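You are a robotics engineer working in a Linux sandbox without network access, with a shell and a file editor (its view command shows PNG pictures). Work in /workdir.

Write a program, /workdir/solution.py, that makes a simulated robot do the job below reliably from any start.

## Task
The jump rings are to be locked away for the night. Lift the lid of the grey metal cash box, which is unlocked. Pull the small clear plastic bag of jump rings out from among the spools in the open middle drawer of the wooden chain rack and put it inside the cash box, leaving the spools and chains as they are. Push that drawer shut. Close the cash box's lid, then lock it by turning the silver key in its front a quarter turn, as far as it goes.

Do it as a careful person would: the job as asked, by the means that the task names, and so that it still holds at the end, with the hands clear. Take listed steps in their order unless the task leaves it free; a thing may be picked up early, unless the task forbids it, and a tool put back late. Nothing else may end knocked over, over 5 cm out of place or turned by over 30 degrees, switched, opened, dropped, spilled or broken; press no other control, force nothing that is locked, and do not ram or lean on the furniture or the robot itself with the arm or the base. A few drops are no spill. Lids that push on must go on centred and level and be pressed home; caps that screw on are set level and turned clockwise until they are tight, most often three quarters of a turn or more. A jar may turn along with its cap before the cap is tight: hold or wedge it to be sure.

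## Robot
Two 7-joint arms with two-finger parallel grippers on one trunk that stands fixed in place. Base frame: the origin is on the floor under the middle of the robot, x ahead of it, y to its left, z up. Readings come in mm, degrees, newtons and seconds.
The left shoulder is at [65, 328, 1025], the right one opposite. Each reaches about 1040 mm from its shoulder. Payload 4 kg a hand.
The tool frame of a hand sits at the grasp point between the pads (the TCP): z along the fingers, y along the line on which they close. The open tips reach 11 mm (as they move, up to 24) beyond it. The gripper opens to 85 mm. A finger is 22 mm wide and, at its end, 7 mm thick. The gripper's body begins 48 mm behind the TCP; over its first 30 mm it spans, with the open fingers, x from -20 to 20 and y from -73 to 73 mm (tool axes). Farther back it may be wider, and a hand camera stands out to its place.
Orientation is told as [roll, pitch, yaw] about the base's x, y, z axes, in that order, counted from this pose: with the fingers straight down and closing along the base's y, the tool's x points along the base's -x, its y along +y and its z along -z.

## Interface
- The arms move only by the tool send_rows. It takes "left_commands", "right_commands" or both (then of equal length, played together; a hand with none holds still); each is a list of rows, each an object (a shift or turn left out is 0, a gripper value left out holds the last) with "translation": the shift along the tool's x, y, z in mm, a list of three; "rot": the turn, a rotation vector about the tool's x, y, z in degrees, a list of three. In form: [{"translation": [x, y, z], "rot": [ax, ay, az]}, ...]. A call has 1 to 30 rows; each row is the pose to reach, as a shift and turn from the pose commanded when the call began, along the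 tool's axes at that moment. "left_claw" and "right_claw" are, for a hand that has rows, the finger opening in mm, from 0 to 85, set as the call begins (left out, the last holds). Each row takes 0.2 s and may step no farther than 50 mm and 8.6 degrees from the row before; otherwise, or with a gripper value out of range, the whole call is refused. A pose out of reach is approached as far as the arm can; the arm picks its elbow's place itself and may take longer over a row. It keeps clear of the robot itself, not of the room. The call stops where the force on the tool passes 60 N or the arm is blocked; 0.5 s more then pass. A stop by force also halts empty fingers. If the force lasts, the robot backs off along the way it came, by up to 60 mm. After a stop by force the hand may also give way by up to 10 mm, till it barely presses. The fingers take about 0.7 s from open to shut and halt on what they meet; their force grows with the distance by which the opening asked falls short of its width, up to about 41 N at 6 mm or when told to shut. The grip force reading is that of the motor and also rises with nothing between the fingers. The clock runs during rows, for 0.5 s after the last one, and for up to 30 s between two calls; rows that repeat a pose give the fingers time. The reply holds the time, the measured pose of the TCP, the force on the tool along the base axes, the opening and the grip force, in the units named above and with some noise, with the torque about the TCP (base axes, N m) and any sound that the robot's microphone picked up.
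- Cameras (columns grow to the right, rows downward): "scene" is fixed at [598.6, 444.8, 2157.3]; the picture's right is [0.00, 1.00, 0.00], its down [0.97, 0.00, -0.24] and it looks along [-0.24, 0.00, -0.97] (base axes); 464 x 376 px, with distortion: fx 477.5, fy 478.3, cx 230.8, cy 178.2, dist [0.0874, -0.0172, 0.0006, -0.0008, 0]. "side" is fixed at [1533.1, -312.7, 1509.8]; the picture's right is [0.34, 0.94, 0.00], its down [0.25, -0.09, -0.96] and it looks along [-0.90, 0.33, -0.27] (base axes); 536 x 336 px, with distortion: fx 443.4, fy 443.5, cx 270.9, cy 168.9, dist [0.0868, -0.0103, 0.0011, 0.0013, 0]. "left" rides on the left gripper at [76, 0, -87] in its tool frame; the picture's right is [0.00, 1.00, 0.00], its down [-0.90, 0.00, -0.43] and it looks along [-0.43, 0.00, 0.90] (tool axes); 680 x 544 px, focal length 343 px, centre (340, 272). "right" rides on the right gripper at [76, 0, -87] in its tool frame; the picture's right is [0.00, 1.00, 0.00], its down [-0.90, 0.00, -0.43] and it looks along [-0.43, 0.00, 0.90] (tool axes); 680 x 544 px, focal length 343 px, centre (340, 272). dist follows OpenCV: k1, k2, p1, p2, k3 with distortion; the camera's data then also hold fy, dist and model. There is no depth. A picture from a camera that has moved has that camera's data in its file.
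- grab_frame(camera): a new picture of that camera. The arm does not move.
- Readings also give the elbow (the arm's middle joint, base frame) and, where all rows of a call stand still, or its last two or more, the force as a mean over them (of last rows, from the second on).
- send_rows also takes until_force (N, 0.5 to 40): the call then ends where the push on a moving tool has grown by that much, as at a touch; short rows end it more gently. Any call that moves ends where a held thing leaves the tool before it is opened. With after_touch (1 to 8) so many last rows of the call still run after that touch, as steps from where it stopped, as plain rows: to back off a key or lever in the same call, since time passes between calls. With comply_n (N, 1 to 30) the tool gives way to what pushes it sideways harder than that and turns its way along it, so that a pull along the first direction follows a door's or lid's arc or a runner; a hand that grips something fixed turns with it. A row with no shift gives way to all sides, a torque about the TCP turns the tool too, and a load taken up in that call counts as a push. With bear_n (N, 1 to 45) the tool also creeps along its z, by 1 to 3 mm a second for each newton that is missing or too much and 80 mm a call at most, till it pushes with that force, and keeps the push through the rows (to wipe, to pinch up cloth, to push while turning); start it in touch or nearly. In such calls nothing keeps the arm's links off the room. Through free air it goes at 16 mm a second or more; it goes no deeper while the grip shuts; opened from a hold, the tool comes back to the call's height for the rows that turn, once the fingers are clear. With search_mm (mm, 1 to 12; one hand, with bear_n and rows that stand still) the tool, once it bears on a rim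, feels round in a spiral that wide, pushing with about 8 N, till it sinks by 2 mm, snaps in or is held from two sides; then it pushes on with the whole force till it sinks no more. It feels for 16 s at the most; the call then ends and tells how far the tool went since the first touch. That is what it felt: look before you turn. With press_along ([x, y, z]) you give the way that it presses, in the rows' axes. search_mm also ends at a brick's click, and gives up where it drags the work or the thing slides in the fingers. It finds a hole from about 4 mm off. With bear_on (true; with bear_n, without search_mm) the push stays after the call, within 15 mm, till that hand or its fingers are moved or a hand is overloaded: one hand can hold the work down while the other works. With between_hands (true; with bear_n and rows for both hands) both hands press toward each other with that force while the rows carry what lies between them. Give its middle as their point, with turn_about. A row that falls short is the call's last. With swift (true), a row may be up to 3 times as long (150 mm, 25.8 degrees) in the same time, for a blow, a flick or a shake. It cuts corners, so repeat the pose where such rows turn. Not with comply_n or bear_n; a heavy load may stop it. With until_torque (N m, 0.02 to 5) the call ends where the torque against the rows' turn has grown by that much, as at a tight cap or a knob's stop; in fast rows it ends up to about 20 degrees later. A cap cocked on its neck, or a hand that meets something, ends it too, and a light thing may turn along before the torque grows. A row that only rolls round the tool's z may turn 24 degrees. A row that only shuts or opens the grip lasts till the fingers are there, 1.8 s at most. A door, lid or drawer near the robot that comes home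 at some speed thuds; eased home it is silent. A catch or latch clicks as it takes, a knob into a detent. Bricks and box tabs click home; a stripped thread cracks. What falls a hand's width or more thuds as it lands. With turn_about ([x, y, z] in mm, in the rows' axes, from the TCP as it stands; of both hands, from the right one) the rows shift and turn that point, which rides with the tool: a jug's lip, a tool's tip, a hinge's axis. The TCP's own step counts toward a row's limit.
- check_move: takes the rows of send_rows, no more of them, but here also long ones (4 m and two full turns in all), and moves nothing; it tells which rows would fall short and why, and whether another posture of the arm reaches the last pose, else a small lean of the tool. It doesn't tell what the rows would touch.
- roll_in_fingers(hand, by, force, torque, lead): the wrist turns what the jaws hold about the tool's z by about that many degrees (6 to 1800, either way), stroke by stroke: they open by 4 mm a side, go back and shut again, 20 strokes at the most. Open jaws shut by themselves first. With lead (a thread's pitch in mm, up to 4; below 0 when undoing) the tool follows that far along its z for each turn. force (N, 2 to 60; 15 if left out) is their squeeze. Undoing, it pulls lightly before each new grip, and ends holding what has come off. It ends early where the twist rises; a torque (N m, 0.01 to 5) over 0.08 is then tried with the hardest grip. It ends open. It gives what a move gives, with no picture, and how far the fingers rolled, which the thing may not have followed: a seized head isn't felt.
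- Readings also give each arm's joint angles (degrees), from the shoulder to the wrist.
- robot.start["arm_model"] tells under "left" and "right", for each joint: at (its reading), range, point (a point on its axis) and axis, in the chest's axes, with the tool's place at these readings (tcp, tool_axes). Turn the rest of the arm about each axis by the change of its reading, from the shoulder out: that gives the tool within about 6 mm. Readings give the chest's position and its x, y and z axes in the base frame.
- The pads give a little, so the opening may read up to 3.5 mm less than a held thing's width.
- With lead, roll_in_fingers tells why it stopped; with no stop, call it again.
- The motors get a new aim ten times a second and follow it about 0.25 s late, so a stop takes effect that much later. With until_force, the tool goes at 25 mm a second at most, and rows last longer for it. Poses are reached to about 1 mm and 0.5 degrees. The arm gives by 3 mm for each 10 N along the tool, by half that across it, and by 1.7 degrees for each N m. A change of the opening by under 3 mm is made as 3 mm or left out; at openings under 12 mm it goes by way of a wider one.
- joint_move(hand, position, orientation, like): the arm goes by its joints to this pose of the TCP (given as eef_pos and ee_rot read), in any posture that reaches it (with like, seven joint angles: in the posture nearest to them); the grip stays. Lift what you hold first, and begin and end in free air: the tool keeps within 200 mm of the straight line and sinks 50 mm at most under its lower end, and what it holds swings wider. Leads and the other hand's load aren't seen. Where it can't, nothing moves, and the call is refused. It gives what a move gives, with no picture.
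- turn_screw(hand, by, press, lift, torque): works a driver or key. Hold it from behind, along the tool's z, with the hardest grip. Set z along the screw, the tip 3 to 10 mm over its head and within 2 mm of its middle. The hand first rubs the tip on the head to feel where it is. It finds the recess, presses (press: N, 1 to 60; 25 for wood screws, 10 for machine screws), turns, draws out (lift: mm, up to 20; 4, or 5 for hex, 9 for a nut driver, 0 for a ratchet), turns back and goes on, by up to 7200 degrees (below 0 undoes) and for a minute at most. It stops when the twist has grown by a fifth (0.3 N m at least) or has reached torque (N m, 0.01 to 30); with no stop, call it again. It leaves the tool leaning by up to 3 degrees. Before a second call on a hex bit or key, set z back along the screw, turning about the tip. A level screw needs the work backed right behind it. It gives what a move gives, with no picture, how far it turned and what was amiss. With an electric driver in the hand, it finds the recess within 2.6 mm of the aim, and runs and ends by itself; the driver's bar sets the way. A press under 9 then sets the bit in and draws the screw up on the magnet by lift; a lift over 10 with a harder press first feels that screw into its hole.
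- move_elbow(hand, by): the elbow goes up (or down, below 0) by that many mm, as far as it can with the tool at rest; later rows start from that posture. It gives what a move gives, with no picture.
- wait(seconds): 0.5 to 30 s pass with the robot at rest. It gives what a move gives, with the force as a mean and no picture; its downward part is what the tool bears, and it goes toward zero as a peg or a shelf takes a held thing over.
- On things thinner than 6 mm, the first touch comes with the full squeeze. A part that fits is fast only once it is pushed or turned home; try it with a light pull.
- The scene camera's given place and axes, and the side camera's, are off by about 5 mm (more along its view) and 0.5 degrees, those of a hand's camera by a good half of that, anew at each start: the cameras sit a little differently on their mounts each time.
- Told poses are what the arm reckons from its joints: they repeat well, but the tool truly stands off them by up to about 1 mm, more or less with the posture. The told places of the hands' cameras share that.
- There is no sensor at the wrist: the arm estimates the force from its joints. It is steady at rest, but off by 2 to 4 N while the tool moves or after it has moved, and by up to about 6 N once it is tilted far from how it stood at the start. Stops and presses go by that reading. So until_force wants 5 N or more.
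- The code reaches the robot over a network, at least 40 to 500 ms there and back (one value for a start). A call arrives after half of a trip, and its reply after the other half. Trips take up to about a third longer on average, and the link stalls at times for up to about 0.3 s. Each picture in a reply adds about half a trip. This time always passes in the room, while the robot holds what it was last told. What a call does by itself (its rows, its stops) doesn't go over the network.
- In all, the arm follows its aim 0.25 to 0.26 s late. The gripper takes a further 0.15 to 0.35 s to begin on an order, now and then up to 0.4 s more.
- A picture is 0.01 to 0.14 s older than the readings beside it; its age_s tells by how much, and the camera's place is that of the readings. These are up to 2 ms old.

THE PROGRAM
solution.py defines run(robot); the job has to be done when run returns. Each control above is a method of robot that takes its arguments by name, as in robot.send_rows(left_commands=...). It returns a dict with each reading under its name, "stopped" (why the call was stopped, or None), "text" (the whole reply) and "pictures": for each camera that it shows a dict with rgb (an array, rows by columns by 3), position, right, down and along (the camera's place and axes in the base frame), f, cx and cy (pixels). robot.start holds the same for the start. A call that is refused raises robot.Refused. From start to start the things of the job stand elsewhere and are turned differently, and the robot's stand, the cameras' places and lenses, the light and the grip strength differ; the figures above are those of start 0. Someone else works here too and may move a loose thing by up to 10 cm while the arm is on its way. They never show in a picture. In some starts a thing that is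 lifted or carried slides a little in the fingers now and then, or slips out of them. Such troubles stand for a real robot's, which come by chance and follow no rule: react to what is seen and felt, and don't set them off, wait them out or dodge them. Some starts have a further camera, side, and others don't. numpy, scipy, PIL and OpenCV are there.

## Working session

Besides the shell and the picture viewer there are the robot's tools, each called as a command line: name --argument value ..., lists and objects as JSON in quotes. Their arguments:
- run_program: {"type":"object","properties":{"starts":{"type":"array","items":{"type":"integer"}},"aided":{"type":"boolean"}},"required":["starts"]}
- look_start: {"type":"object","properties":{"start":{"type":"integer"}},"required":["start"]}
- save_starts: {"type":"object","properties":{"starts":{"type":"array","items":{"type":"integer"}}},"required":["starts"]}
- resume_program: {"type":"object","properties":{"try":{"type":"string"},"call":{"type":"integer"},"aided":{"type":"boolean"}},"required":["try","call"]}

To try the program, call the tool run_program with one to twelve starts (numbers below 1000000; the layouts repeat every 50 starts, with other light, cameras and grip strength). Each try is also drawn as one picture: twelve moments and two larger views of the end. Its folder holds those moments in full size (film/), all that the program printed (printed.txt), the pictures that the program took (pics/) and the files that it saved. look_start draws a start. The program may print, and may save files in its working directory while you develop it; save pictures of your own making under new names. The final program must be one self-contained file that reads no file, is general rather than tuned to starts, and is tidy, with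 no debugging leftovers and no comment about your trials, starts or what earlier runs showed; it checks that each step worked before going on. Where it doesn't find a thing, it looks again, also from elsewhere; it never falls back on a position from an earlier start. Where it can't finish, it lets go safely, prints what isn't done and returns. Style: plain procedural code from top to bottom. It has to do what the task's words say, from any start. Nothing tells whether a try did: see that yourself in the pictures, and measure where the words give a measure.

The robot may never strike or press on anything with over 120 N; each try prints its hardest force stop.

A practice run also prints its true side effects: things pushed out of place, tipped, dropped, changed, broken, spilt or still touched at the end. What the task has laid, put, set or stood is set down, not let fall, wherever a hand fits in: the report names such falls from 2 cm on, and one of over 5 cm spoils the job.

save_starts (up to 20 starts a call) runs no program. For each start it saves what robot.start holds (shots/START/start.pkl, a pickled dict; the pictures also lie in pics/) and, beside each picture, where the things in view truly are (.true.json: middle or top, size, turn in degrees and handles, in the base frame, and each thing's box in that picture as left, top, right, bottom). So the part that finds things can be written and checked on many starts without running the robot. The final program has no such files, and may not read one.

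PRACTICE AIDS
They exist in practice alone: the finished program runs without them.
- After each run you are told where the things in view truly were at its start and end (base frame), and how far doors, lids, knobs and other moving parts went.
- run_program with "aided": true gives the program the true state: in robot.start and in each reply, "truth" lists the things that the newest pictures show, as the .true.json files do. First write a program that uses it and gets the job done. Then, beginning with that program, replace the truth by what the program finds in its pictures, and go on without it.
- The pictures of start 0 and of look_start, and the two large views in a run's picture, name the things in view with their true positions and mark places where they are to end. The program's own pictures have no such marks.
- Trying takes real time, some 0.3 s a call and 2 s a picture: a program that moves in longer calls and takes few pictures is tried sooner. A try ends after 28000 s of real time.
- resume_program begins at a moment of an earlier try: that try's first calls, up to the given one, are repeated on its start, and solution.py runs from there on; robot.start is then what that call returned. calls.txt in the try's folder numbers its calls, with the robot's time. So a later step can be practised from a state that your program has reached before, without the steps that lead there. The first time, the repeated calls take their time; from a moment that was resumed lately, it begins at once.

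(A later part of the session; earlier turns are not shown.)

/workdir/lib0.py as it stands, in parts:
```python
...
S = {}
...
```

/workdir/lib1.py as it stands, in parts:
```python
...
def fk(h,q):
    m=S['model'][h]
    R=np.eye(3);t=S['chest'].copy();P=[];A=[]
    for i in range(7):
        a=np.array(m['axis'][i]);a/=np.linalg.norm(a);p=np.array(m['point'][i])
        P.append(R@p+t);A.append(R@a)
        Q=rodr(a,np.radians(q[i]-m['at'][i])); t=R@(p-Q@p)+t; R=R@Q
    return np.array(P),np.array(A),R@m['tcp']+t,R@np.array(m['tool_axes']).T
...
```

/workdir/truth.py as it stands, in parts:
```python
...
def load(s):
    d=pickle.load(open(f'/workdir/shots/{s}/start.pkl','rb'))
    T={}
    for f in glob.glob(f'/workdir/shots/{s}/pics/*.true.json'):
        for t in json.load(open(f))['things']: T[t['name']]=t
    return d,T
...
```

View /workdir/v/a.png

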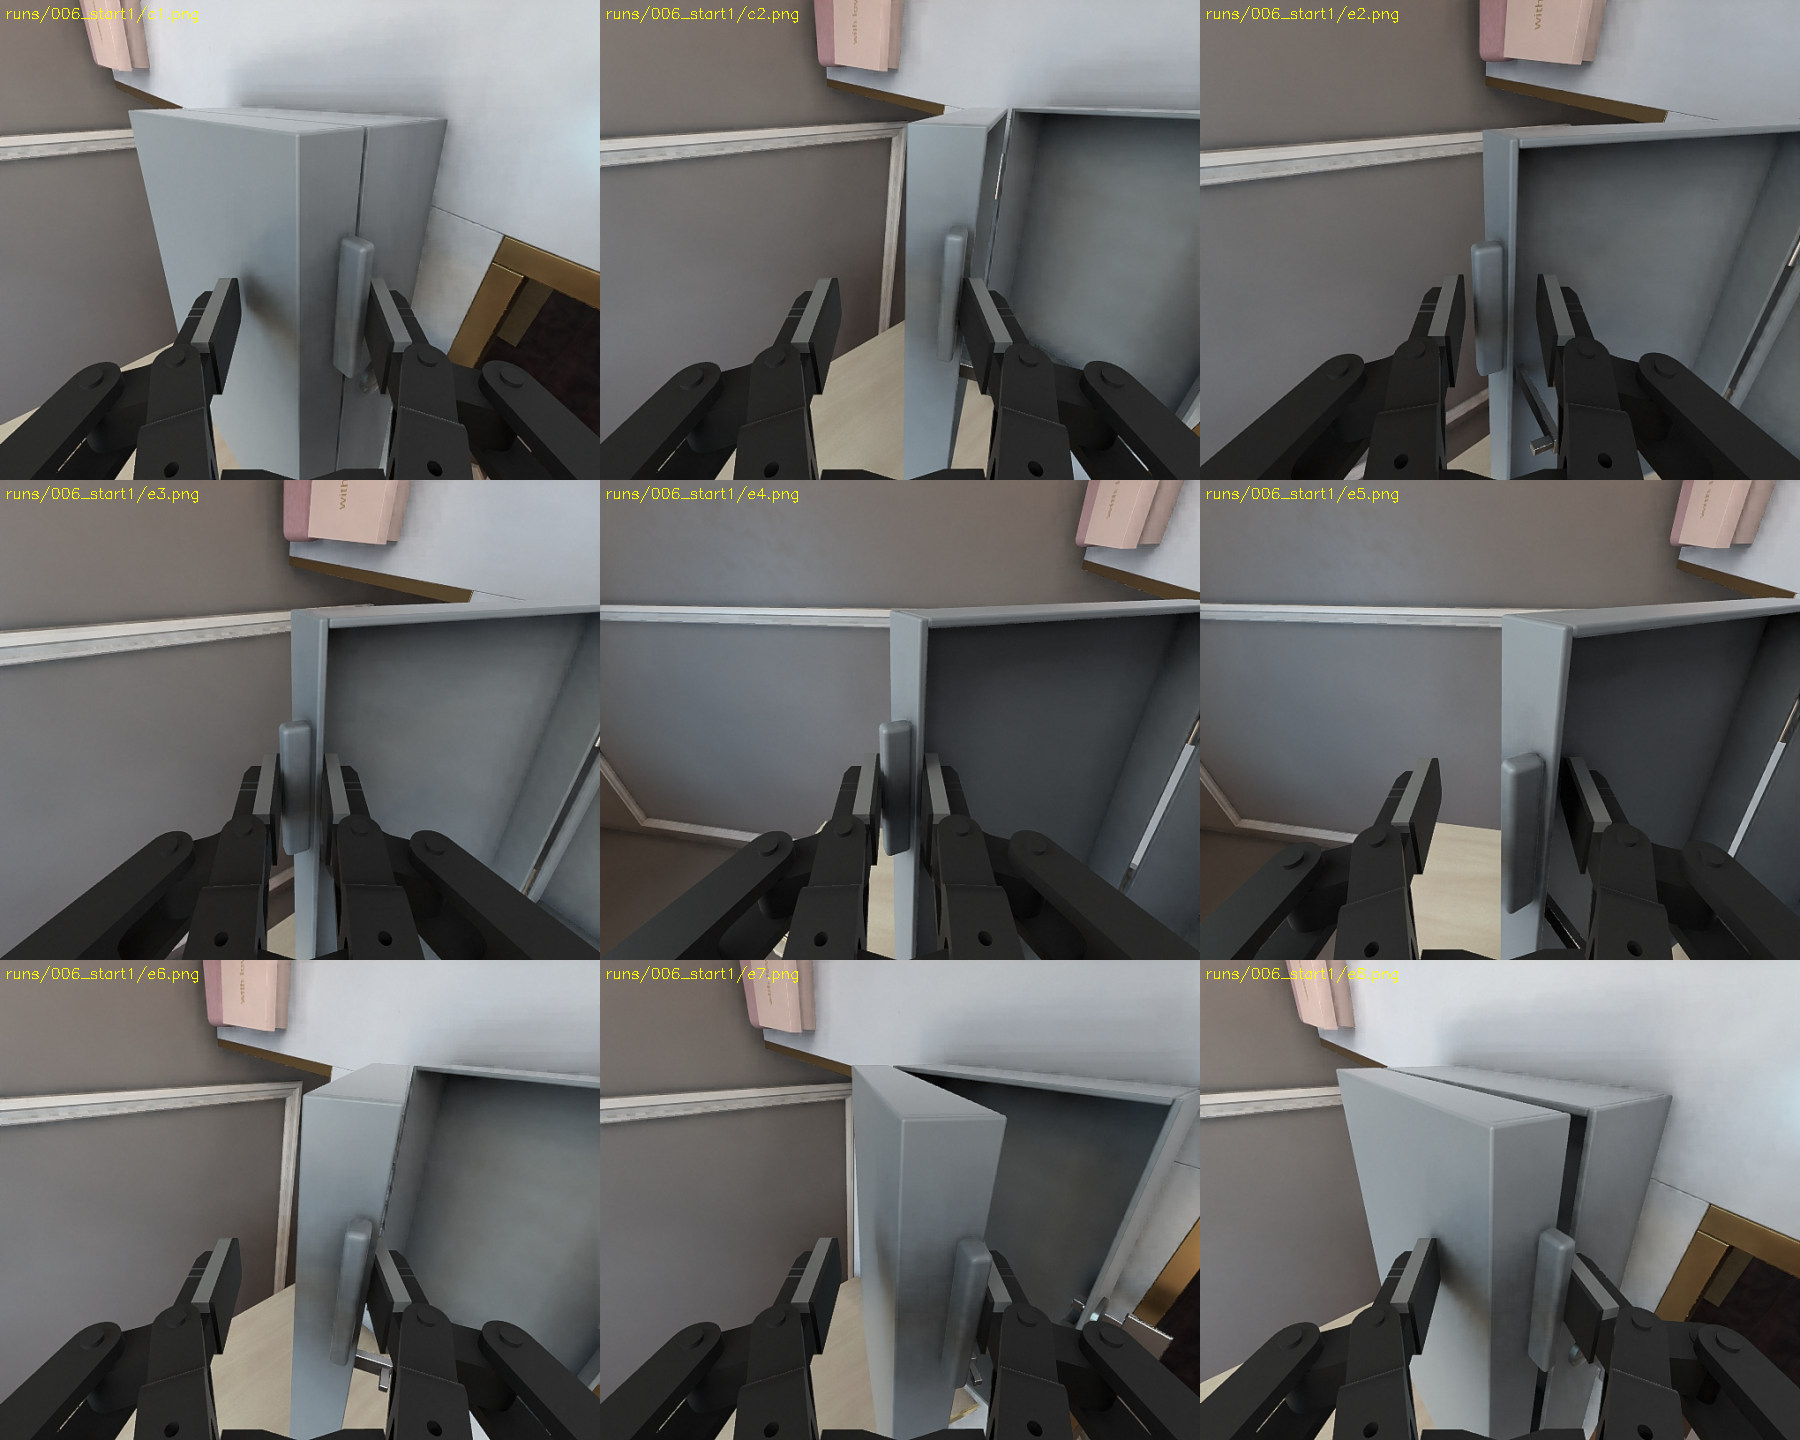

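View /workdir/v/b.png

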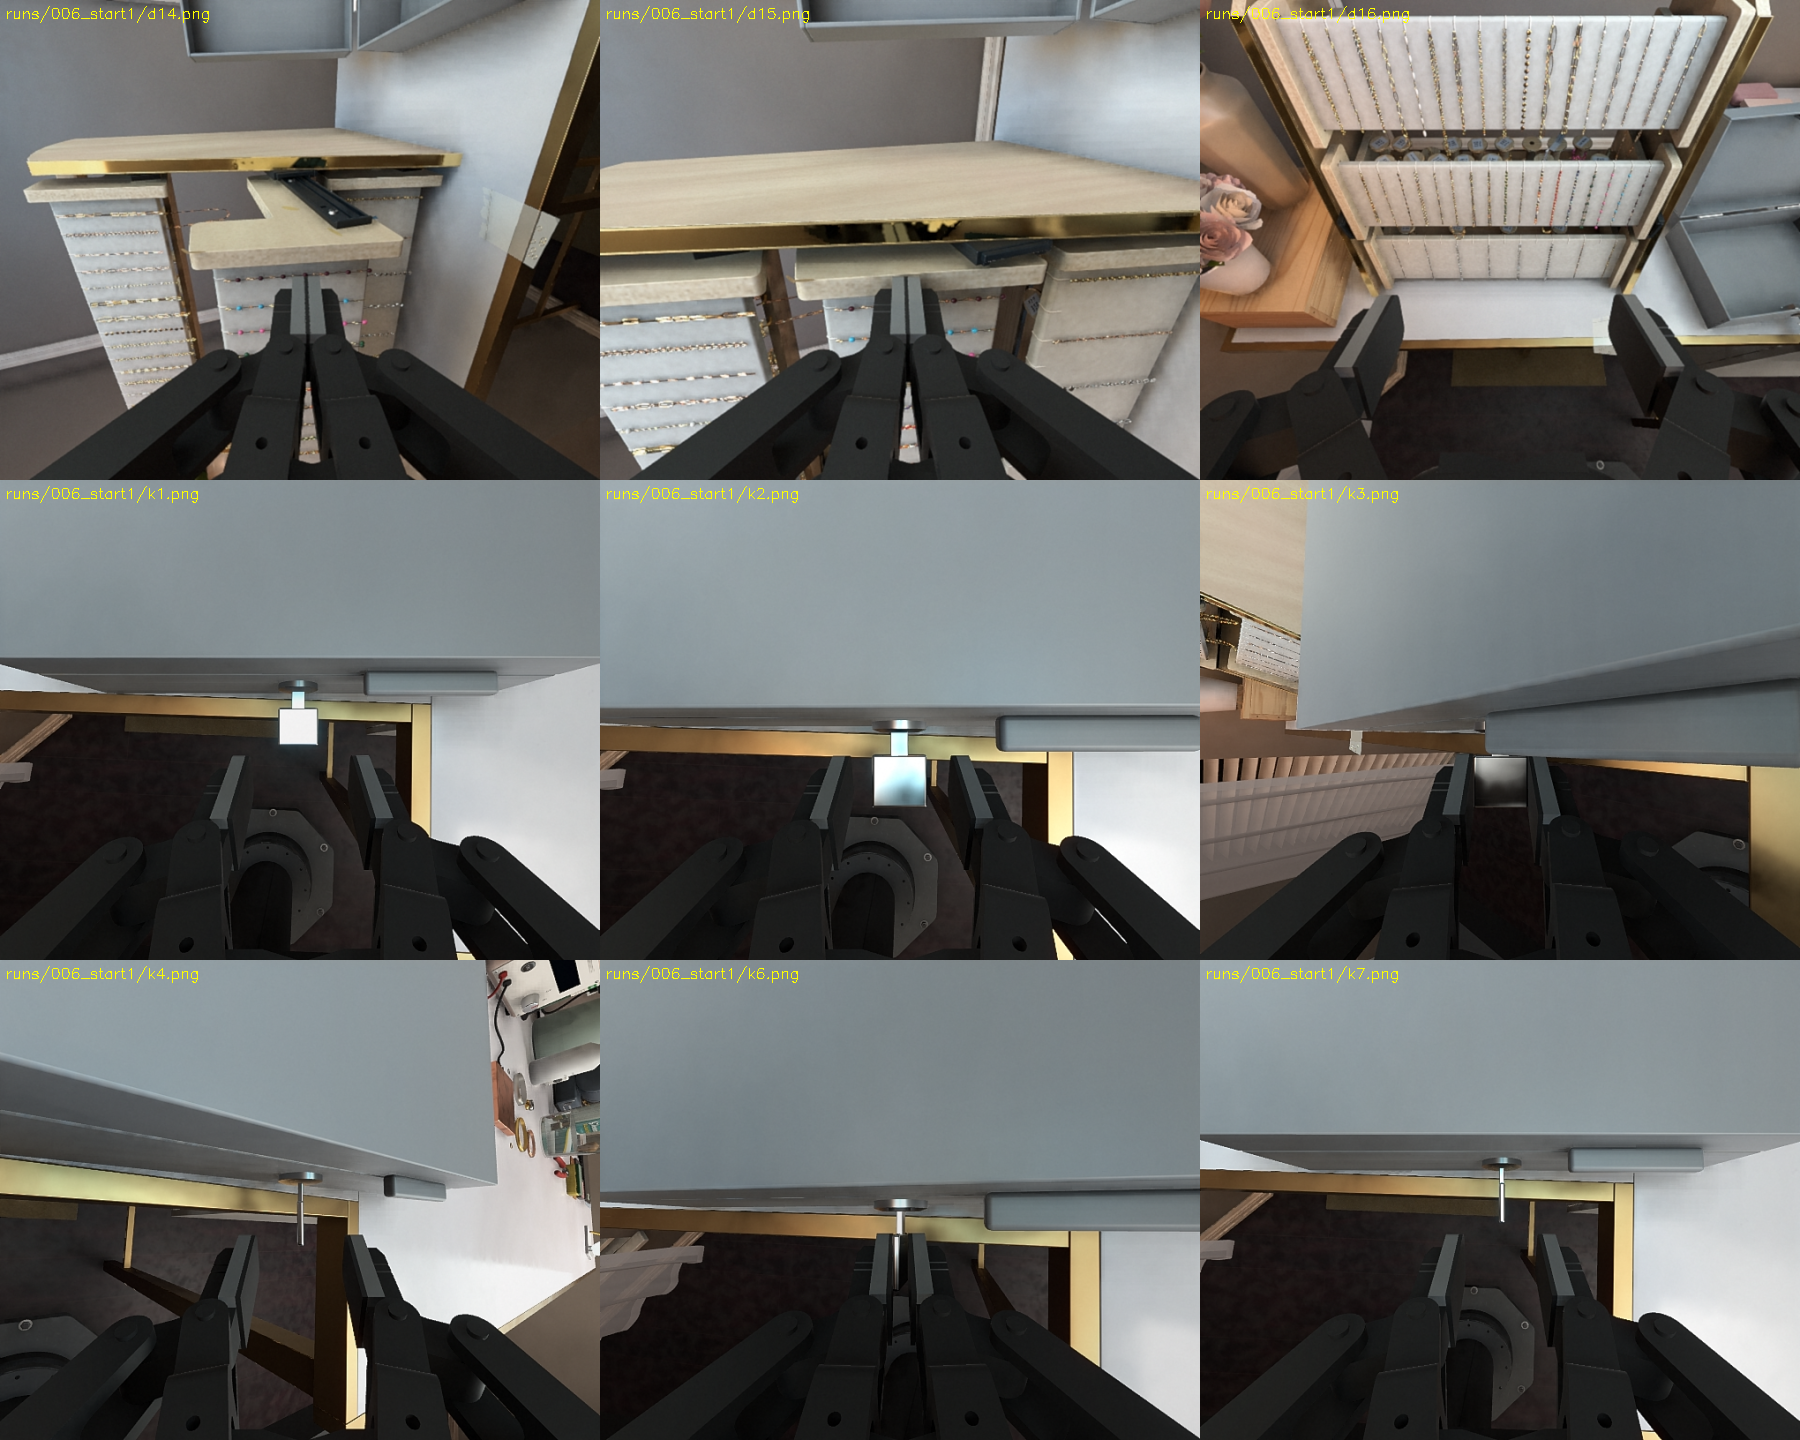

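```bash
cd /workdir; cat > ident.py <<'E'
import re,sys,ast
exec(open('lib0.py').read()+open('lib1.py').read())
d=pickle.load(open('shots/1/start.pkl','rb')); S['model']=d['arm_model']; S['chest']=np.array(d['chest position'])
np.set_printoptions(precision=0,suppress=True,linewidth=200)
data=[]
for f in ('runs/005_start1','runs/006_start1'):
    last={}
    for l in open(f+'/printed.txt'):
        m=re.match(r'(J?) (left|right) t \S+ (\[.*?\]) (\[.*?\]) .* q (\[.*?\])',l)
        if m:
            q=np.array(ast.literal_eval(m[5])); h=m[2]
            if h in last and not m[1] and np.abs(q-last[h]).max()>12: data.append((h,last[h],q))
            last[h]=q
def follow(h,q,p1,R1,W=np.ones(7),we=0,n=30):
    _,_,p0,Ra=fk(h,q); w=Rot.from_matrix(Ra.T@R1).as_rotvec(); q=q.copy()
    for i in range(1,n+1):
        p=p0+(p1-p0)*i/n; R=Ra@Rot.from_rotvec(w*i/n).as_matrix()
        for k in range(2):
            P,A,t,Q=fk(h,q)
            e=np.r_[p-t,300*Rot.from_matrix(R@Q.T).as_rotvec()]
            J=np.vstack([np.cross(A,t-P).T,300*A.T])
            Je=np.cross(A,P[3]-P).T*(np.arange(7)<3)
            Mi=np.linalg.inv(np.diag(W)+we*Je.T@Je/420**2)
            q+=np.degrees(Mi@J.T@np.linalg.solve(J@Mi@J.T+1*np.eye(6),e))
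    return q
for h,a,b in data:
    _,_,p,R=fk(h,b)
    print(h,a,b,'elb',fk(h,a)[0][3],fk(h,b)[0][3],'| mn',follow(h,a,p,R)-b, 'el',follow(h,a,p,R,we=5)-b)
E
python3 ident.py
```

```text
right [  4. -10.  -2.  94.   2.  76.  -6.] [ 17.   4. -27.  96.  27.  54. -47.] elb [ -16. -341. 1439.] [  85. -329. 1445.] | mn [ 1. -0.  1.  0. -0. -0.  0.] el [-0.  0. -0. -0.  0.  0. -0.]
right [ 17.   4. -27.  96.  27.  54. -47.] [ -69.  -24.  -89.  139.    6.  -16. -123.] elb [  85. -329. 1445.] [ -16. -168. 1406.] | mn [  79.   30.   52.    1.  110.   56. -108.] el [  79.   30.   53.    1.  110.   56. -108.]
right [ -69.  -24.  -89.  139.    6.  -16. -123.] [ -83.  -25. -100.  136.   10.  -19. -126.] elb [ -16. -168. 1406.] [  25. -147. 1402.] | mn [-0.  0. -1.  0. -2.  0.  2.] el [-0.  0. -1.  0. -2.  0.  2.]
right [ -77.  -22.  -95.  132.    9.  -12. -123.] [ -69.  -16.  -86.  122.   10.    0. -120.] elb [  11. -173. 1412.] [   4. -217. 1426.] | mn [ 0.  0. -0. -0.  1.  0. -1.] el [ 0.  0. -0. -0.  2.  0. -2.]
right [ -71.  -15.  -88.  118.    9.    4. -117.] [ -90.  -12. -107.  106.   13.   12. -117.] elb [  12. -225. 1430.] [  47. -235. 1435.] | mn [ 1. -1.  2. -0. -5. -0.  4.] el [ 1. -1.  2. -0. -5. -0.  5.]
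right [ -84.  -12. -101.  109.   14.   10. -119.] [ -98.  -12. -113.  104.   10.   12. -114.] elb [  37. -236. 1435.] [  58. -235. 1435.] | mn [-0.  0. -0.  0.  0.  0. -0.] el [-0.  0. -0.  0.  0.  0. -0.]
right [-124.  -18. -136.   91.   -5.   16.  -99.] [-122.   -9. -151.   84.   10.   56.  -26.] elb [ 121. -212. 1424.] [  83. -261. 1440.] | mn [-7.  1. -9.  0.  3.  0. -2.] el [-5.  0. -6.  0.  2.  0. -1.]
right [  3. -10.  -3.  94.   2.  76.  -6.] [ 16.   4. -28.  96.  26.  54. -46.] elb [ -15. -339. 1439.] [  83. -330. 1445.] | mn [ 1. -0.  1.  0. -0. -0.  0.] el [-0.  0. -0. -0.  0.  0. -0.]
right [ 16.   4. -28.  96.  26.  54. -46.] [116.  17.  96. 132. -33.   2. -78.] elb [  83. -330. 1445.] [  14. -211. 1426.] | mn [-101.  -13. -119.   -2.  122.   23. -121.] el [-101.  -13. -119.   -2.  122.   23. -121.]
right [116.  17.  96. 132. -33.   2. -78.] [101.  16.  80. 130. -34.  -0. -78.] elb [  14. -211. 1426.] [  46. -206. 1427.] | mn [ 0.  0.  0. -0.  0.  0. -0.] el [ 0.  0.  0. -0.  0.  0. -0.]
right [101.  16.  80. 130. -34.  -0. -78.] [ 94.  20.  90.  98. -28.  33. -80.] elb [  46. -206. 1427.] [  60. -178. 1417.] | mn [ 0.  0.  0.  0. -1.  0.  0.] el [-0. -0. -0. -0.  1. -0. -1.]
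right [ 94.  20.  90.  98. -28.  33. -80.] [ 66.  29.  72.  78. -37.  42. -76.] elb [  60. -178. 1417.] [ 152. -144. 1391.] | mn [ 0.  0.  0.  0. -0.  0.  0.] el [-1. -1. -2. -0.  3. -1. -2.]
right [ 66.  29.  72.  78. -37.  42. -76.] [143.  13. 145. 103. -15.  54.  13.] elb [ 152. -144. 1391.] [  -9. -257. 1434.] | mn [-57. -32. -94.   0.  48.   6. -48.] el [-8.  2. -5.  0. -5.  1.  4.]
right [143.  13. 145. 103. -15.  54.  13.] [121.  24. 168. 105. -31.  74.  49.] elb [  -9. -257. 1434.] [ -13. -174. 1409.] | mn [ 22.  -2.  11.  -0.   9.  -6. -11.] el [ 25.  -2.  12.  -0.  10.  -6. -12.]
left [  2. -21.   6.  86.  -2.  70.   5.] [  1.  -9. -13.  82.   7.  73. -14.] elb [ -90.  339. 1418.] [  -8.  336. 1440.] | mn [ 1.  0.  0.  0.  0.  0. -0.] el [ 0.  0.  0.  0.  0.  0. -0.]
left [  1.  -9. -13.  82.   7.  73. -14.] [-5. -4.  2. 78. -3. 76.  6.] elb [  -8.  336. 1440.] [  34.  333. 1445.] | mn [-0.  0. -0. -0. -0.  0.  0.] el [-0.  0. -0. -0. -0.  0.  0.]
left [-5. -4.  2. 78. -3. 76.  6.] [  0.   7.  -2.  70.  17.  78. -34.] elb [  34.  333. 1445.] [ 111.  335. 1442.] | mn [ 0. -0.  0.  0. -0. -0.  0.] el [ 0. -0.  0.  0. -0. -0.  0.]
left [  0.   7.  -2.  70.  17.  78. -34.] [  0.   6.  -2.  82.  18.  67. -37.] elb [ 111.  335. 1442.] [ 103.  335. 1443.] | mn [-0.  0. -0. -0.  0.  0. -0.] el [-0.  0. -0. -0.  0.  0. -0.]
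left [  1.   6.  -2.  88.  19.  62. -40.] [  2.   5.  -3.  69.  17.  82. -34.] elb [ 104.  335. 1443.] [  97.  334. 1444.] | mn [-0.  0. -0. -0.  0.  0. -0.] el [-0.  0. -0. -0.  0.  0. -0.]
left [  2.   5.  -3.  69.  17.  82. -34.] [ 23.   9. -23.  77.  28.  65. -42.] elb [  97.  334. 1444.] [ 120.  311. 1441.] | mn [ 2. -0.  2.  0. -1. -0.  0.] el [ 2. -0.  2.  0. -1. -0.  0.]
left [ 23.   9. -23.  77.  28.  65. -42.] [ 34.  26. -17.  91.  48.  40. -66.] elb [ 120.  311. 1441.] [ 212.  233. 1405.] | mn [-1.  0. -1. -0.  0.  0. -0.] el [ 1. -0.  1.  0. -1. -0.  0.]
left [ 36.  26. -15.  93.  51.  37. -70.] [ 45.  31. -16.  57.  36.  82. -67.] elb [ 214.  227. 1402.] [ 216.  184. 1387.] | mn [-0.  0. -1. -0.  1.  0. -0.] el [-1.  0. -2. -0.  1.  0. -1.]
left [ 45.  31. -16.  57.  36.  82. -67.] [ 47. -12. -20. 108.  45.  67. -80.] elb [ 216.  184. 1387.] [   3.  399. 1436.] | mn [-0. -0. -0. -0. -0. -0.  0.] el [-4. -0. -3. -0. -1. -1.  1.]
left [ 47. -12. -20. 108.  45.  67. -80.] [ 46. -12. -16. 138.  87.  54. -31.] elb [   3.  399. 1436.] [   2.  397. 1436.] | mn [ 2.  0.  1.  0.  0.  1. -0.] el [ 2.  0.  1.  0.  0.  0. -0.]
left [ 46. -12. -16. 138.  87.  54. -31.] [ 35.   0.  -1. 128. 111.  36. -39.] elb [   2.  397. 1436.] [  63.  334. 1446.] | mn [ 1. -0.  1.  0. -0.  0.  0.] el [ 1. -0.  1.  0. -0.  0.  0.]
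left [ 34.   3.   0. 126. 112.  35. -40.] [ 42. -34.  17. 104.  33.  59. -28.] elb [  81.  322. 1445.] [-109.  490. 1375.] | mn [-4.  1. -1. -0. -4. -2.  3.] el [-7.  1. -1. -0. -5. -3.  5.]
right [121.  24. 168. 105. -31.  74.  49.] [102.  45. 134. 109. -69.  62. -44.] elb [ -13. -174. 1409.] [  12.  -34. 1320.] | mn [ 0. -0. -0.  0.  0. -0. -0.] el [ 10.  -8.  -3.   0.  10. -13.  -7.]
right [102.  45. 134. 109. -69.  62. -44.] [ 76.  47. 107.  89. -77.  57. -52.] elb [  12.  -34. 1320.] [ 148.  -32. 1308.] | mn [-0.  0.  0. -0. -0.  0.  0.] el [ 1. -4. -5.  0.  5. -6. -2.]
right [ 69.  50. 100.  85. -83.  54. -51.] [  84.   84.  107.  139. -172.   63.   -2.] elb [ 191.  -29. 1289.] [ 116.   86. 1061.] | mn [-0.  0.  0. -0.  0.  0. -0.] el [  2. -15. -13.   0. -11.  -0.  23.]
right [  84.   84.  106.  139. -171.   62.   -2.] [ 90.  41. 110. 102. -68.  52. -50.] elb [ 113.   86. 1062.] [  74.  -48. 1337.] | mn [-0.  1.  1. -0. -1.  1.  0.] el [-13.  20.  18.  -0. -20.  30.   6.]
right [ 90.  41. 110. 102. -68.  52. -50.] [100.  42. 112. 117. -74.  44. -41.] elb [  74.  -48. 1337.] [  26.  -45. 1333.] | mn [-0.  0.  0. -0. -0.  0.  0.] el [-0.  1.  0. -0. -1.  1.  0.]
right [100.  42. 112. 117. -74.  44. -41.] [ 98.  49. 110. 130. -94.  45. -24.] elb [  26.  -45. 1333.] [  27.  -10. 1296.] | mn [ 2. -5. -3.  0.  0. -7.  1.] el [ 2. -6. -4.  0.  0. -8.  1.]
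right [ 98.  49. 110. 130. -94.  45. -24.] [114.  34. 111. 131. -78.  26. -34.] elb [  27.  -10. 1296.] [ -23. -104. 1370.] | mn [-8. 14.  7. -0. -6. 19.  4.] el [-9. 15.  8. -0. -6. 22.  4.]
right [114.  34. 111. 131. -78.  26. -34.] [114.  33. 101. 113. -33.  46.   0.] elb [ -23. -104. 1370.] [ -25. -111. 1374.] | mn [-0.  0.  0. -0. -0.  0.  0.] el [-0.  1.  1. -0. -1.  1.  1.]
right [104.  34.  89. 115. -39.  39.   3.] [  53.   20.   59.  138. -102.   60.   72.] elb [  13.  -96. 1372.] [ 158. -215. 1418.] | mn [ 0.  0.  1.  0.  0.  0. -0.] el [ 6.  4. 10.  0.  1.  6. -1.]
right [  53.   20.   59.  138. -102.   59.   72.] [101.  82. 114.  91. -42.  81.  13.] elb [ 156. -215. 1418.] [  -7.   82. 1078.] | mn [  3. -22. -28.   0.  30. -15. -27.] el [ -1. -34. -48.  -0.  50. -16. -45.]
right [100.  83. 112.  94. -44.  77.  15.] [100.  67. 113. 109. -60.  70.  23.] elb [   2.   84. 1071.] [   7.   56. 1184.] | mn [ 0. -0. -0.  0.  0. -0. -0.] el [-3.  7.  7. -0. -6.  9.  4.]
right [100.  67. 113. 109. -60.  70.  23.] [ 97.  54. 111. 121. -74.  68.  36.] elb [   7.   56. 1184.] [  34.   12. 1269.] | mn [-0.  0.  0. -0. -0.  0.  0.] el [-3.  6.  5. -0. -3.  8.  2.]
```

```bash
cd /workdir; ls; cat lib0.py; echo ------; cat lib1.py; echo ------; cat e3.py
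```

```text
crop.py
e1.py
e2.py
e3.py
geo.py
grid.py
ident.py
kin.py
lib0.py
lib1.py
mont.py
pics
runs
shots
solution.py
start0
tab.py
truth.py
v
import numpy as np, cv2, pickle
from scipy.spatial.transform import Rotation as Rot
R0 = np.diag([-1.0, 1.0, -1.0])
S = {}
def rv(v): return Rot.from_rotvec(np.radians(v)).as_matrix()
def rz(a): return rv([0,0,a])
def ry(a): return rv([0,a,0])
def rx(a): return rv([a,0,0])
def pose(h):
    r=S['r']; return np.array(r[h+'_eef_pos'],float), Rot.from_euler('xyz',r[h+'_ee_rot'],degrees=True).as_matrix()@R0
def note(r,tag=''):
    S['r']=r
    for h in S.get('show',['left','right']):
        print(tag,h,'t',r['clock'],r[h+'_eef_pos'],r[h+'_ee_rot'],'F',r[h+'_contact_force'],'T',r[h+'_torque'],'w',r[h+'_width'],r[h+'_grasp_force'],'q',r[h+'_joint angles'],r['stopped'])
    extra=[l for l in r['text'].split('\n') if not l.startswith(('left_','right_','clock','chest')) and 'joints allow' not in l]
    if extra: print('   ',extra)
    return r
def rows_for(h,way,step=40,ang=8):
    p0,Ra=pose(h); rows=[]; p,R=p0,Ra
    for q,Q in way:
        q=np.array(q,float); w=Rot.from_matrix(R.T@Q).as_rotvec()
        n=int(max(1,np.ceil(np.linalg.norm(q-p)/step),np.ceil(np.degrees(np.linalg.norm(w))/ang)))
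        for i in range(1,n+1):
            pi=p+(q-p)*i/n; Ri=R@Rot.from_rotvec(w*i/n).as_matrix()
            rows.append({'translation':(Ra.T@(pi-p0)).tolist(),'rot':np.degrees(Rot.from_matrix(Ra.T@Ri).as_rotvec()).tolist()})
        p,R=q,Q
    return rows
def go(robot,h,way,claw=None,step=40,ang=8,tag='',**kw):
    rows=rows_for(h,way,step,ang)
    assert len(rows)<=30,len(rows)
    a={h+'_commands':rows}
    if claw is not None: a[h+'_claw']=claw
    S['show']=[h]
    return note(robot.send_rows(**a,**kw),tag)
def shot(robot,cam,name):
    r=robot.grab_frame(camera=cam); p=r['pictures'][cam]
    cv2.imwrite(name+'.png',p['rgb'][:,:,::-1]); pickle.dump((p,{k:v for k,v in r.items() if k!='pictures'}),open(name+'.pkl','wb'))
    return p
def truth(r): return {t['name']:t for t in r['truth']}
------
def rodr(a,t):
    K=np.array([[0,-a[2],a[1]],[a[2],0,-a[0]],[-a[1],a[0],0]]); return np.eye(3)+np.sin(t)*K+(1-np.cos(t))*K@K
def setup(robot):
    S['r']=robot.start; S['robot']=robot
    if 'arm_model' in robot.start: S['model']=robot.start['arm_model']
    else: S['model']=pickle.load(open('/workdir/shots/1/start.pkl','rb'))['arm_model']
    S['chest']=np.array(robot.start['chest position'])
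def fk(h,q):
    m=S['model'][h]
    R=np.eye(3);t=S['chest'].copy();P=[];A=[]
    for i in range(7):
        a=np.array(m['axis'][i]);a/=np.linalg.norm(a);p=np.array(m['point'][i])
        P.append(R@p+t);A.append(R@a)
        Q=rodr(a,np.radians(q[i]-m['at'][i])); t=R@(p-Q@p)+t; R=R@Q
    return np.array(P),np.array(A),R@m['tcp']+t,R@np.array(m['tool_axes']).T
def ik(h,p,R,q,pull=0.2,n=60):
    lim=np.array(S['model'][h]['range']); q=np.array(q,float); mid=lim.mean(1); half=(lim[:,1]-lim[:,0])/2
    for i in range(n):
        P,A,t,Q=fk(h,q)
        e=np.r_[p-t,300*Rot.from_matrix(R@Q.T).as_rotvec()]
        J=np.vstack([np.cross(A,t-P).T,300*A.T])
        Ji=J.T@np.linalg.inv(J@J.T+100*np.eye(6))
        g=-pull*(q-mid)/half*np.array([1,.3,1,0,1,.3,1]) if i<n-10 else np.zeros(7)
        d=Ji@e+(np.eye(7)-Ji@J)@g
        q=np.clip(q+np.degrees(d)*min(1,.3/(np.abs(d).max()+1e-9)),lim[:,0]+1,lim[:,1]-1)
    return q,np.linalg.norm(e)
def eul(R): return Rot.from_matrix(R@R0).as_euler('xyz',degrees=True).tolist()
def jmove(h,p,R,seed=(0,30,0,90,0,60,0),tag='J'):
    q,e=ik(h,np.array(p,float),R,seed); print('ik',q.round(),round(e,1)); S['show']=[h]
    return note(S['robot'].joint_move(hand=h,position=list(map(float,p)),orientation=eul(R),like=q.tolist()),tag)
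def tool(yaw,tilt,roll=0):
    return rz(yaw)@ry(-tilt)@rz(180)@R0@rz(roll)
def tr(r,*names):
    T=truth(r) if 'truth' in r else {}
    for n in names:
        if n in T: print('   TRUE',n,{k:v for k,v in T[n].items() if k in('centre','now','yaw','tilt','size','pivot','foot_top_z')})
def tip(w):
    return 24+57.15*(np.sqrt(1-(w/114.3-0.103)**2)-0.9947)
def boxframe():
    k=truth(S['robot'].grab_frame(camera='scene'))
    if 'cash box key' not in k: k=truth(S['robot'].grab_frame(camera='side'))
    l=k['cash box lid']; k=k['cash box key']
    kp=np.array(k['pivot'])-[0,0,30]; d=np.array(l['pivot'])-kp; yaw=np.degrees(np.arctan2(d[1],d[0]))
    print('   BOX',kp,round(yaw,1),'lid',l['now'],'key',k['now']); return kp,yaw
def lidpose(box,th,phi,c,a,w):
    kp,yaw=box; B=rz(yaw); tau=phi-th
    C=np.array([169,0,54])+ry(th)@[c[0]-169,-60,c[1]-54]
    R=tool(yaw,tau,90); up=B@ry(-tau)@[1,0,0]
    return kp+B@C+up*w/2-R[:,2]*(tip(w)-a),R
------
def run(robot):
    setup(robot); T=truth(robot.start)
    box=boxframe(); kp,yaw=box; B=rz(yaw)
    dr=np.array(T['middle chain drawer']['centre'])*[1,1,0]; bag=dr+[39,41,1143]
    W=lambda x,y,z: kp+B@[x,y,z]
    h='right'
    go(robot,'left',[([300,335,1200],R0)],claw=25)
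    jmove('left',[330,335,1280],tool(0,35))
    jmove(h,[400,-300,1180],tool(0,20))
    go(robot,h,[(W(-30,0,200),tool(yaw,35))],claw=50)
    L=(-8,57)
    go(robot,h,[lidpose(box,0,50,(-30,65),9,50)])
    go(robot,h,[lidpose(box,0,50,(-18,54),9,50),lidpose(box,0,50,(-8,54),9,50)],step=10); shot(robot,h,'c1')
    go(robot,h,[lidpose(box,t,50+t,L,9,50) for t in np.arange(0,60.1,3)],step=15); boxframe(); shot(robot,h,'c2')
    go(robot,h,[lidpose(box,t,50+t,L,9,50) for t in np.arange(62,92.1,2)],step=15); box=boxframe(); kp,yaw=box; B=rz(yaw)
    go(robot,h,[(W(20,-30,260),tool(yaw,50,90)),(W(-50,-150,230),tool(yaw,35))]); shot(robot,h,'c3')
    go(robot,h,[([380,-400,1200],tool(0,35))])
    h='left'
    go(robot,h,[(dr+[-110,0,1330],tool(0,45))]); shot(robot,h,'d1')
    go(robot,h,[(dr+[-60,-100,1280],tool(0,35))]); shot(robot,h,'d2')
    go(robot,h,[(dr+[-30,0,1260],tool(0,30))]); shot(robot,h,'d3')
    R=tool(31,30)
    go(robot,h,[(bag+[0,0,80]-R[:,2]*24,R)]); shot(robot,h,'d4')
    go(robot,h,[(bag+[0,0,20]-R[:,2]*24,R)]); shot(robot,h,'d5')
    go(robot,h,[(bag+[0,0,-10]-R[:,2]*24,R)],step=10,claw=20); shot(robot,h,'d6')
    r=go(robot,h,[pose(h)],claw=0); shot(robot,h,'d7'); tr(robot.grab_frame(camera='scene'),'small bag of jump rings')
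    r=go(robot,h,[(bag+[0,0,45]-R[:,2]*24,R),(bag+[-20,-12,100]-R[:,2]*24,R)],step=8); shot(robot,h,'d8'); tr(robot.grab_frame(camera='side'),'small bag of jump rings'); shot(robot,'side','d8s')
    R=tool(yaw-20,40)
    go(robot,h,[(dr+[-60,-150,1260],tool(0,35)),(W(60,40,260),R)]); shot(robot,h,'d9')
    go(robot,h,[(W(80,30,75)-R[:,2]*24,R)],step=20); shot(robot,h,'d10');  tr(robot.grab_frame(camera='scene'),'small bag of jump rings')
    go(robot,h,[(W(80,30,58)-R[:,2]*24,R)],step=5); shot(robot,h,'d11');  tr(robot.grab_frame(camera='left'),'small bag of jump rings')
    go(robot,h,[pose(h)]*3,claw=30); shot(robot,h,'d12');  tr(robot.grab_frame(camera='left'),'small bag of jump rings')
    go(robot,h,[(W(20,20,200),tool(yaw,30))],claw=85); shot(robot,h,'d13');  tr(robot.grab_frame(camera='left'),'small bag of jump rings')
    R=tool(0,70,90); c=dr+[-50,-178,1135]
    go(robot,h,[(dr+[-160,-250,1200],tool(0,50))],claw=0)
    go(robot,h,[(c-[30,0,0]-R[:,2]*24,R)]); shot(robot,h,'d14')
    go(robot,h,[(c+[100,0,0]-R[:,2]*24,R)],step=10); tr(robot.grab_frame(camera='scene'),'middle chain drawer')
    go(robot,h,[(c+[140,0,0]-R[:,2]*24,R)],step=4,until_force=15); tr(robot.grab_frame(camera='scene'),'middle chain drawer'); shot(robot,h,'d15')
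    go(robot,h,[(c+[0,0,0]-R[:,2]*24,R),(dr+[-110,0,1300],tool(0,55))],claw=85); shot(robot,h,'d16')
    h='right'; box=boxframe(); kp,yaw=box; B=rz(yaw)
    go(robot,h,[(W(0,-80,270),tool(yaw,55,90))],claw=30)
    C=(2.5,55)
    def pin(th,a=15): return lidpose(box,th,160,C,a,12.6)
    go(robot,h,[pin(105,-40)]); shot(robot,h,'e1')
    go(robot,h,[pin(105)],step=10); shot(robot,h,'e2')
    go(robot,h,[pose(h)],claw=9); shot(robot,h,'e3'); boxframe()
    go(robot,h,[pin(t) for t in np.arange(105,59.9,-2.5)]); boxframe(); shot(robot,h,'e4')
    go(robot,h,[pose(h)],claw=50); boxframe(); shot(robot,h,'e5')
    go(robot,h,[lidpose(box,57,150,C,15,50),lidpose(box,56,130,C,13,50),lidpose(box,55,105,C,10,50)],step=10,ang=4); boxframe(); shot(robot,h,'e6')
    go(robot,h,[lidpose(box,t,50+t,(0,55),12.5,50) for t in np.arange(52,25.9,-2)]); boxframe(); shot(robot,h,'e7')
    go(robot,h,[lidpose(box,t,50+t,L,np.interp(t,[8,24],[8,20]),50) for t in np.arange(24,-2.1,-1)]); boxframe(); shot(robot,h,'e8')
    go(robot,h,[lidpose(box,0,50,(-30,51),8,50),lidpose(box,0,50,(-50,120),8,50)],step=15)
    box=boxframe(); kp,yaw=box; B=rz(yaw)
    def key(a,back=0):
        R=B@rx(a)@tool(0,30); return W(-23,0,30)-R[:,2]*(24-7+back),R
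    go(robot,h,[key(0,50)],claw=40); shot(robot,h,'k1')
    go(robot,h,[key(0)],step=10); shot(robot,h,'k2')
    go(robot,h,[pose(h)],claw=0); boxframe()
    go(robot,h,[key(a) for a in np.arange(0,48.1,3)]); boxframe(); shot(robot,h,'k3')
    go(robot,h,[pose(h)],claw=36); boxframe()
    go(robot,h,[key(48,30),key(0,30),key(-42,30)]); shot(robot,h,'k4')
    go(robot,h,[key(-42)],claw=25,step=10); go(robot,h,[pose(h)],claw=0); boxframe(); shot(robot,h,'k5')
    go(robot,h,[key(a) for a in np.arange(-42,-9,3)]); boxframe()
    go(robot,h,[key(a) for a in np.arange(-9,12,1)],until_torque=0.4); boxframe(); shot(robot,h,'k6')
    go(robot,h,[pose(h)],claw=30)
    go(robot,h,[key(0,50)]); shot(robot,h,'k7'); boxframe()
```

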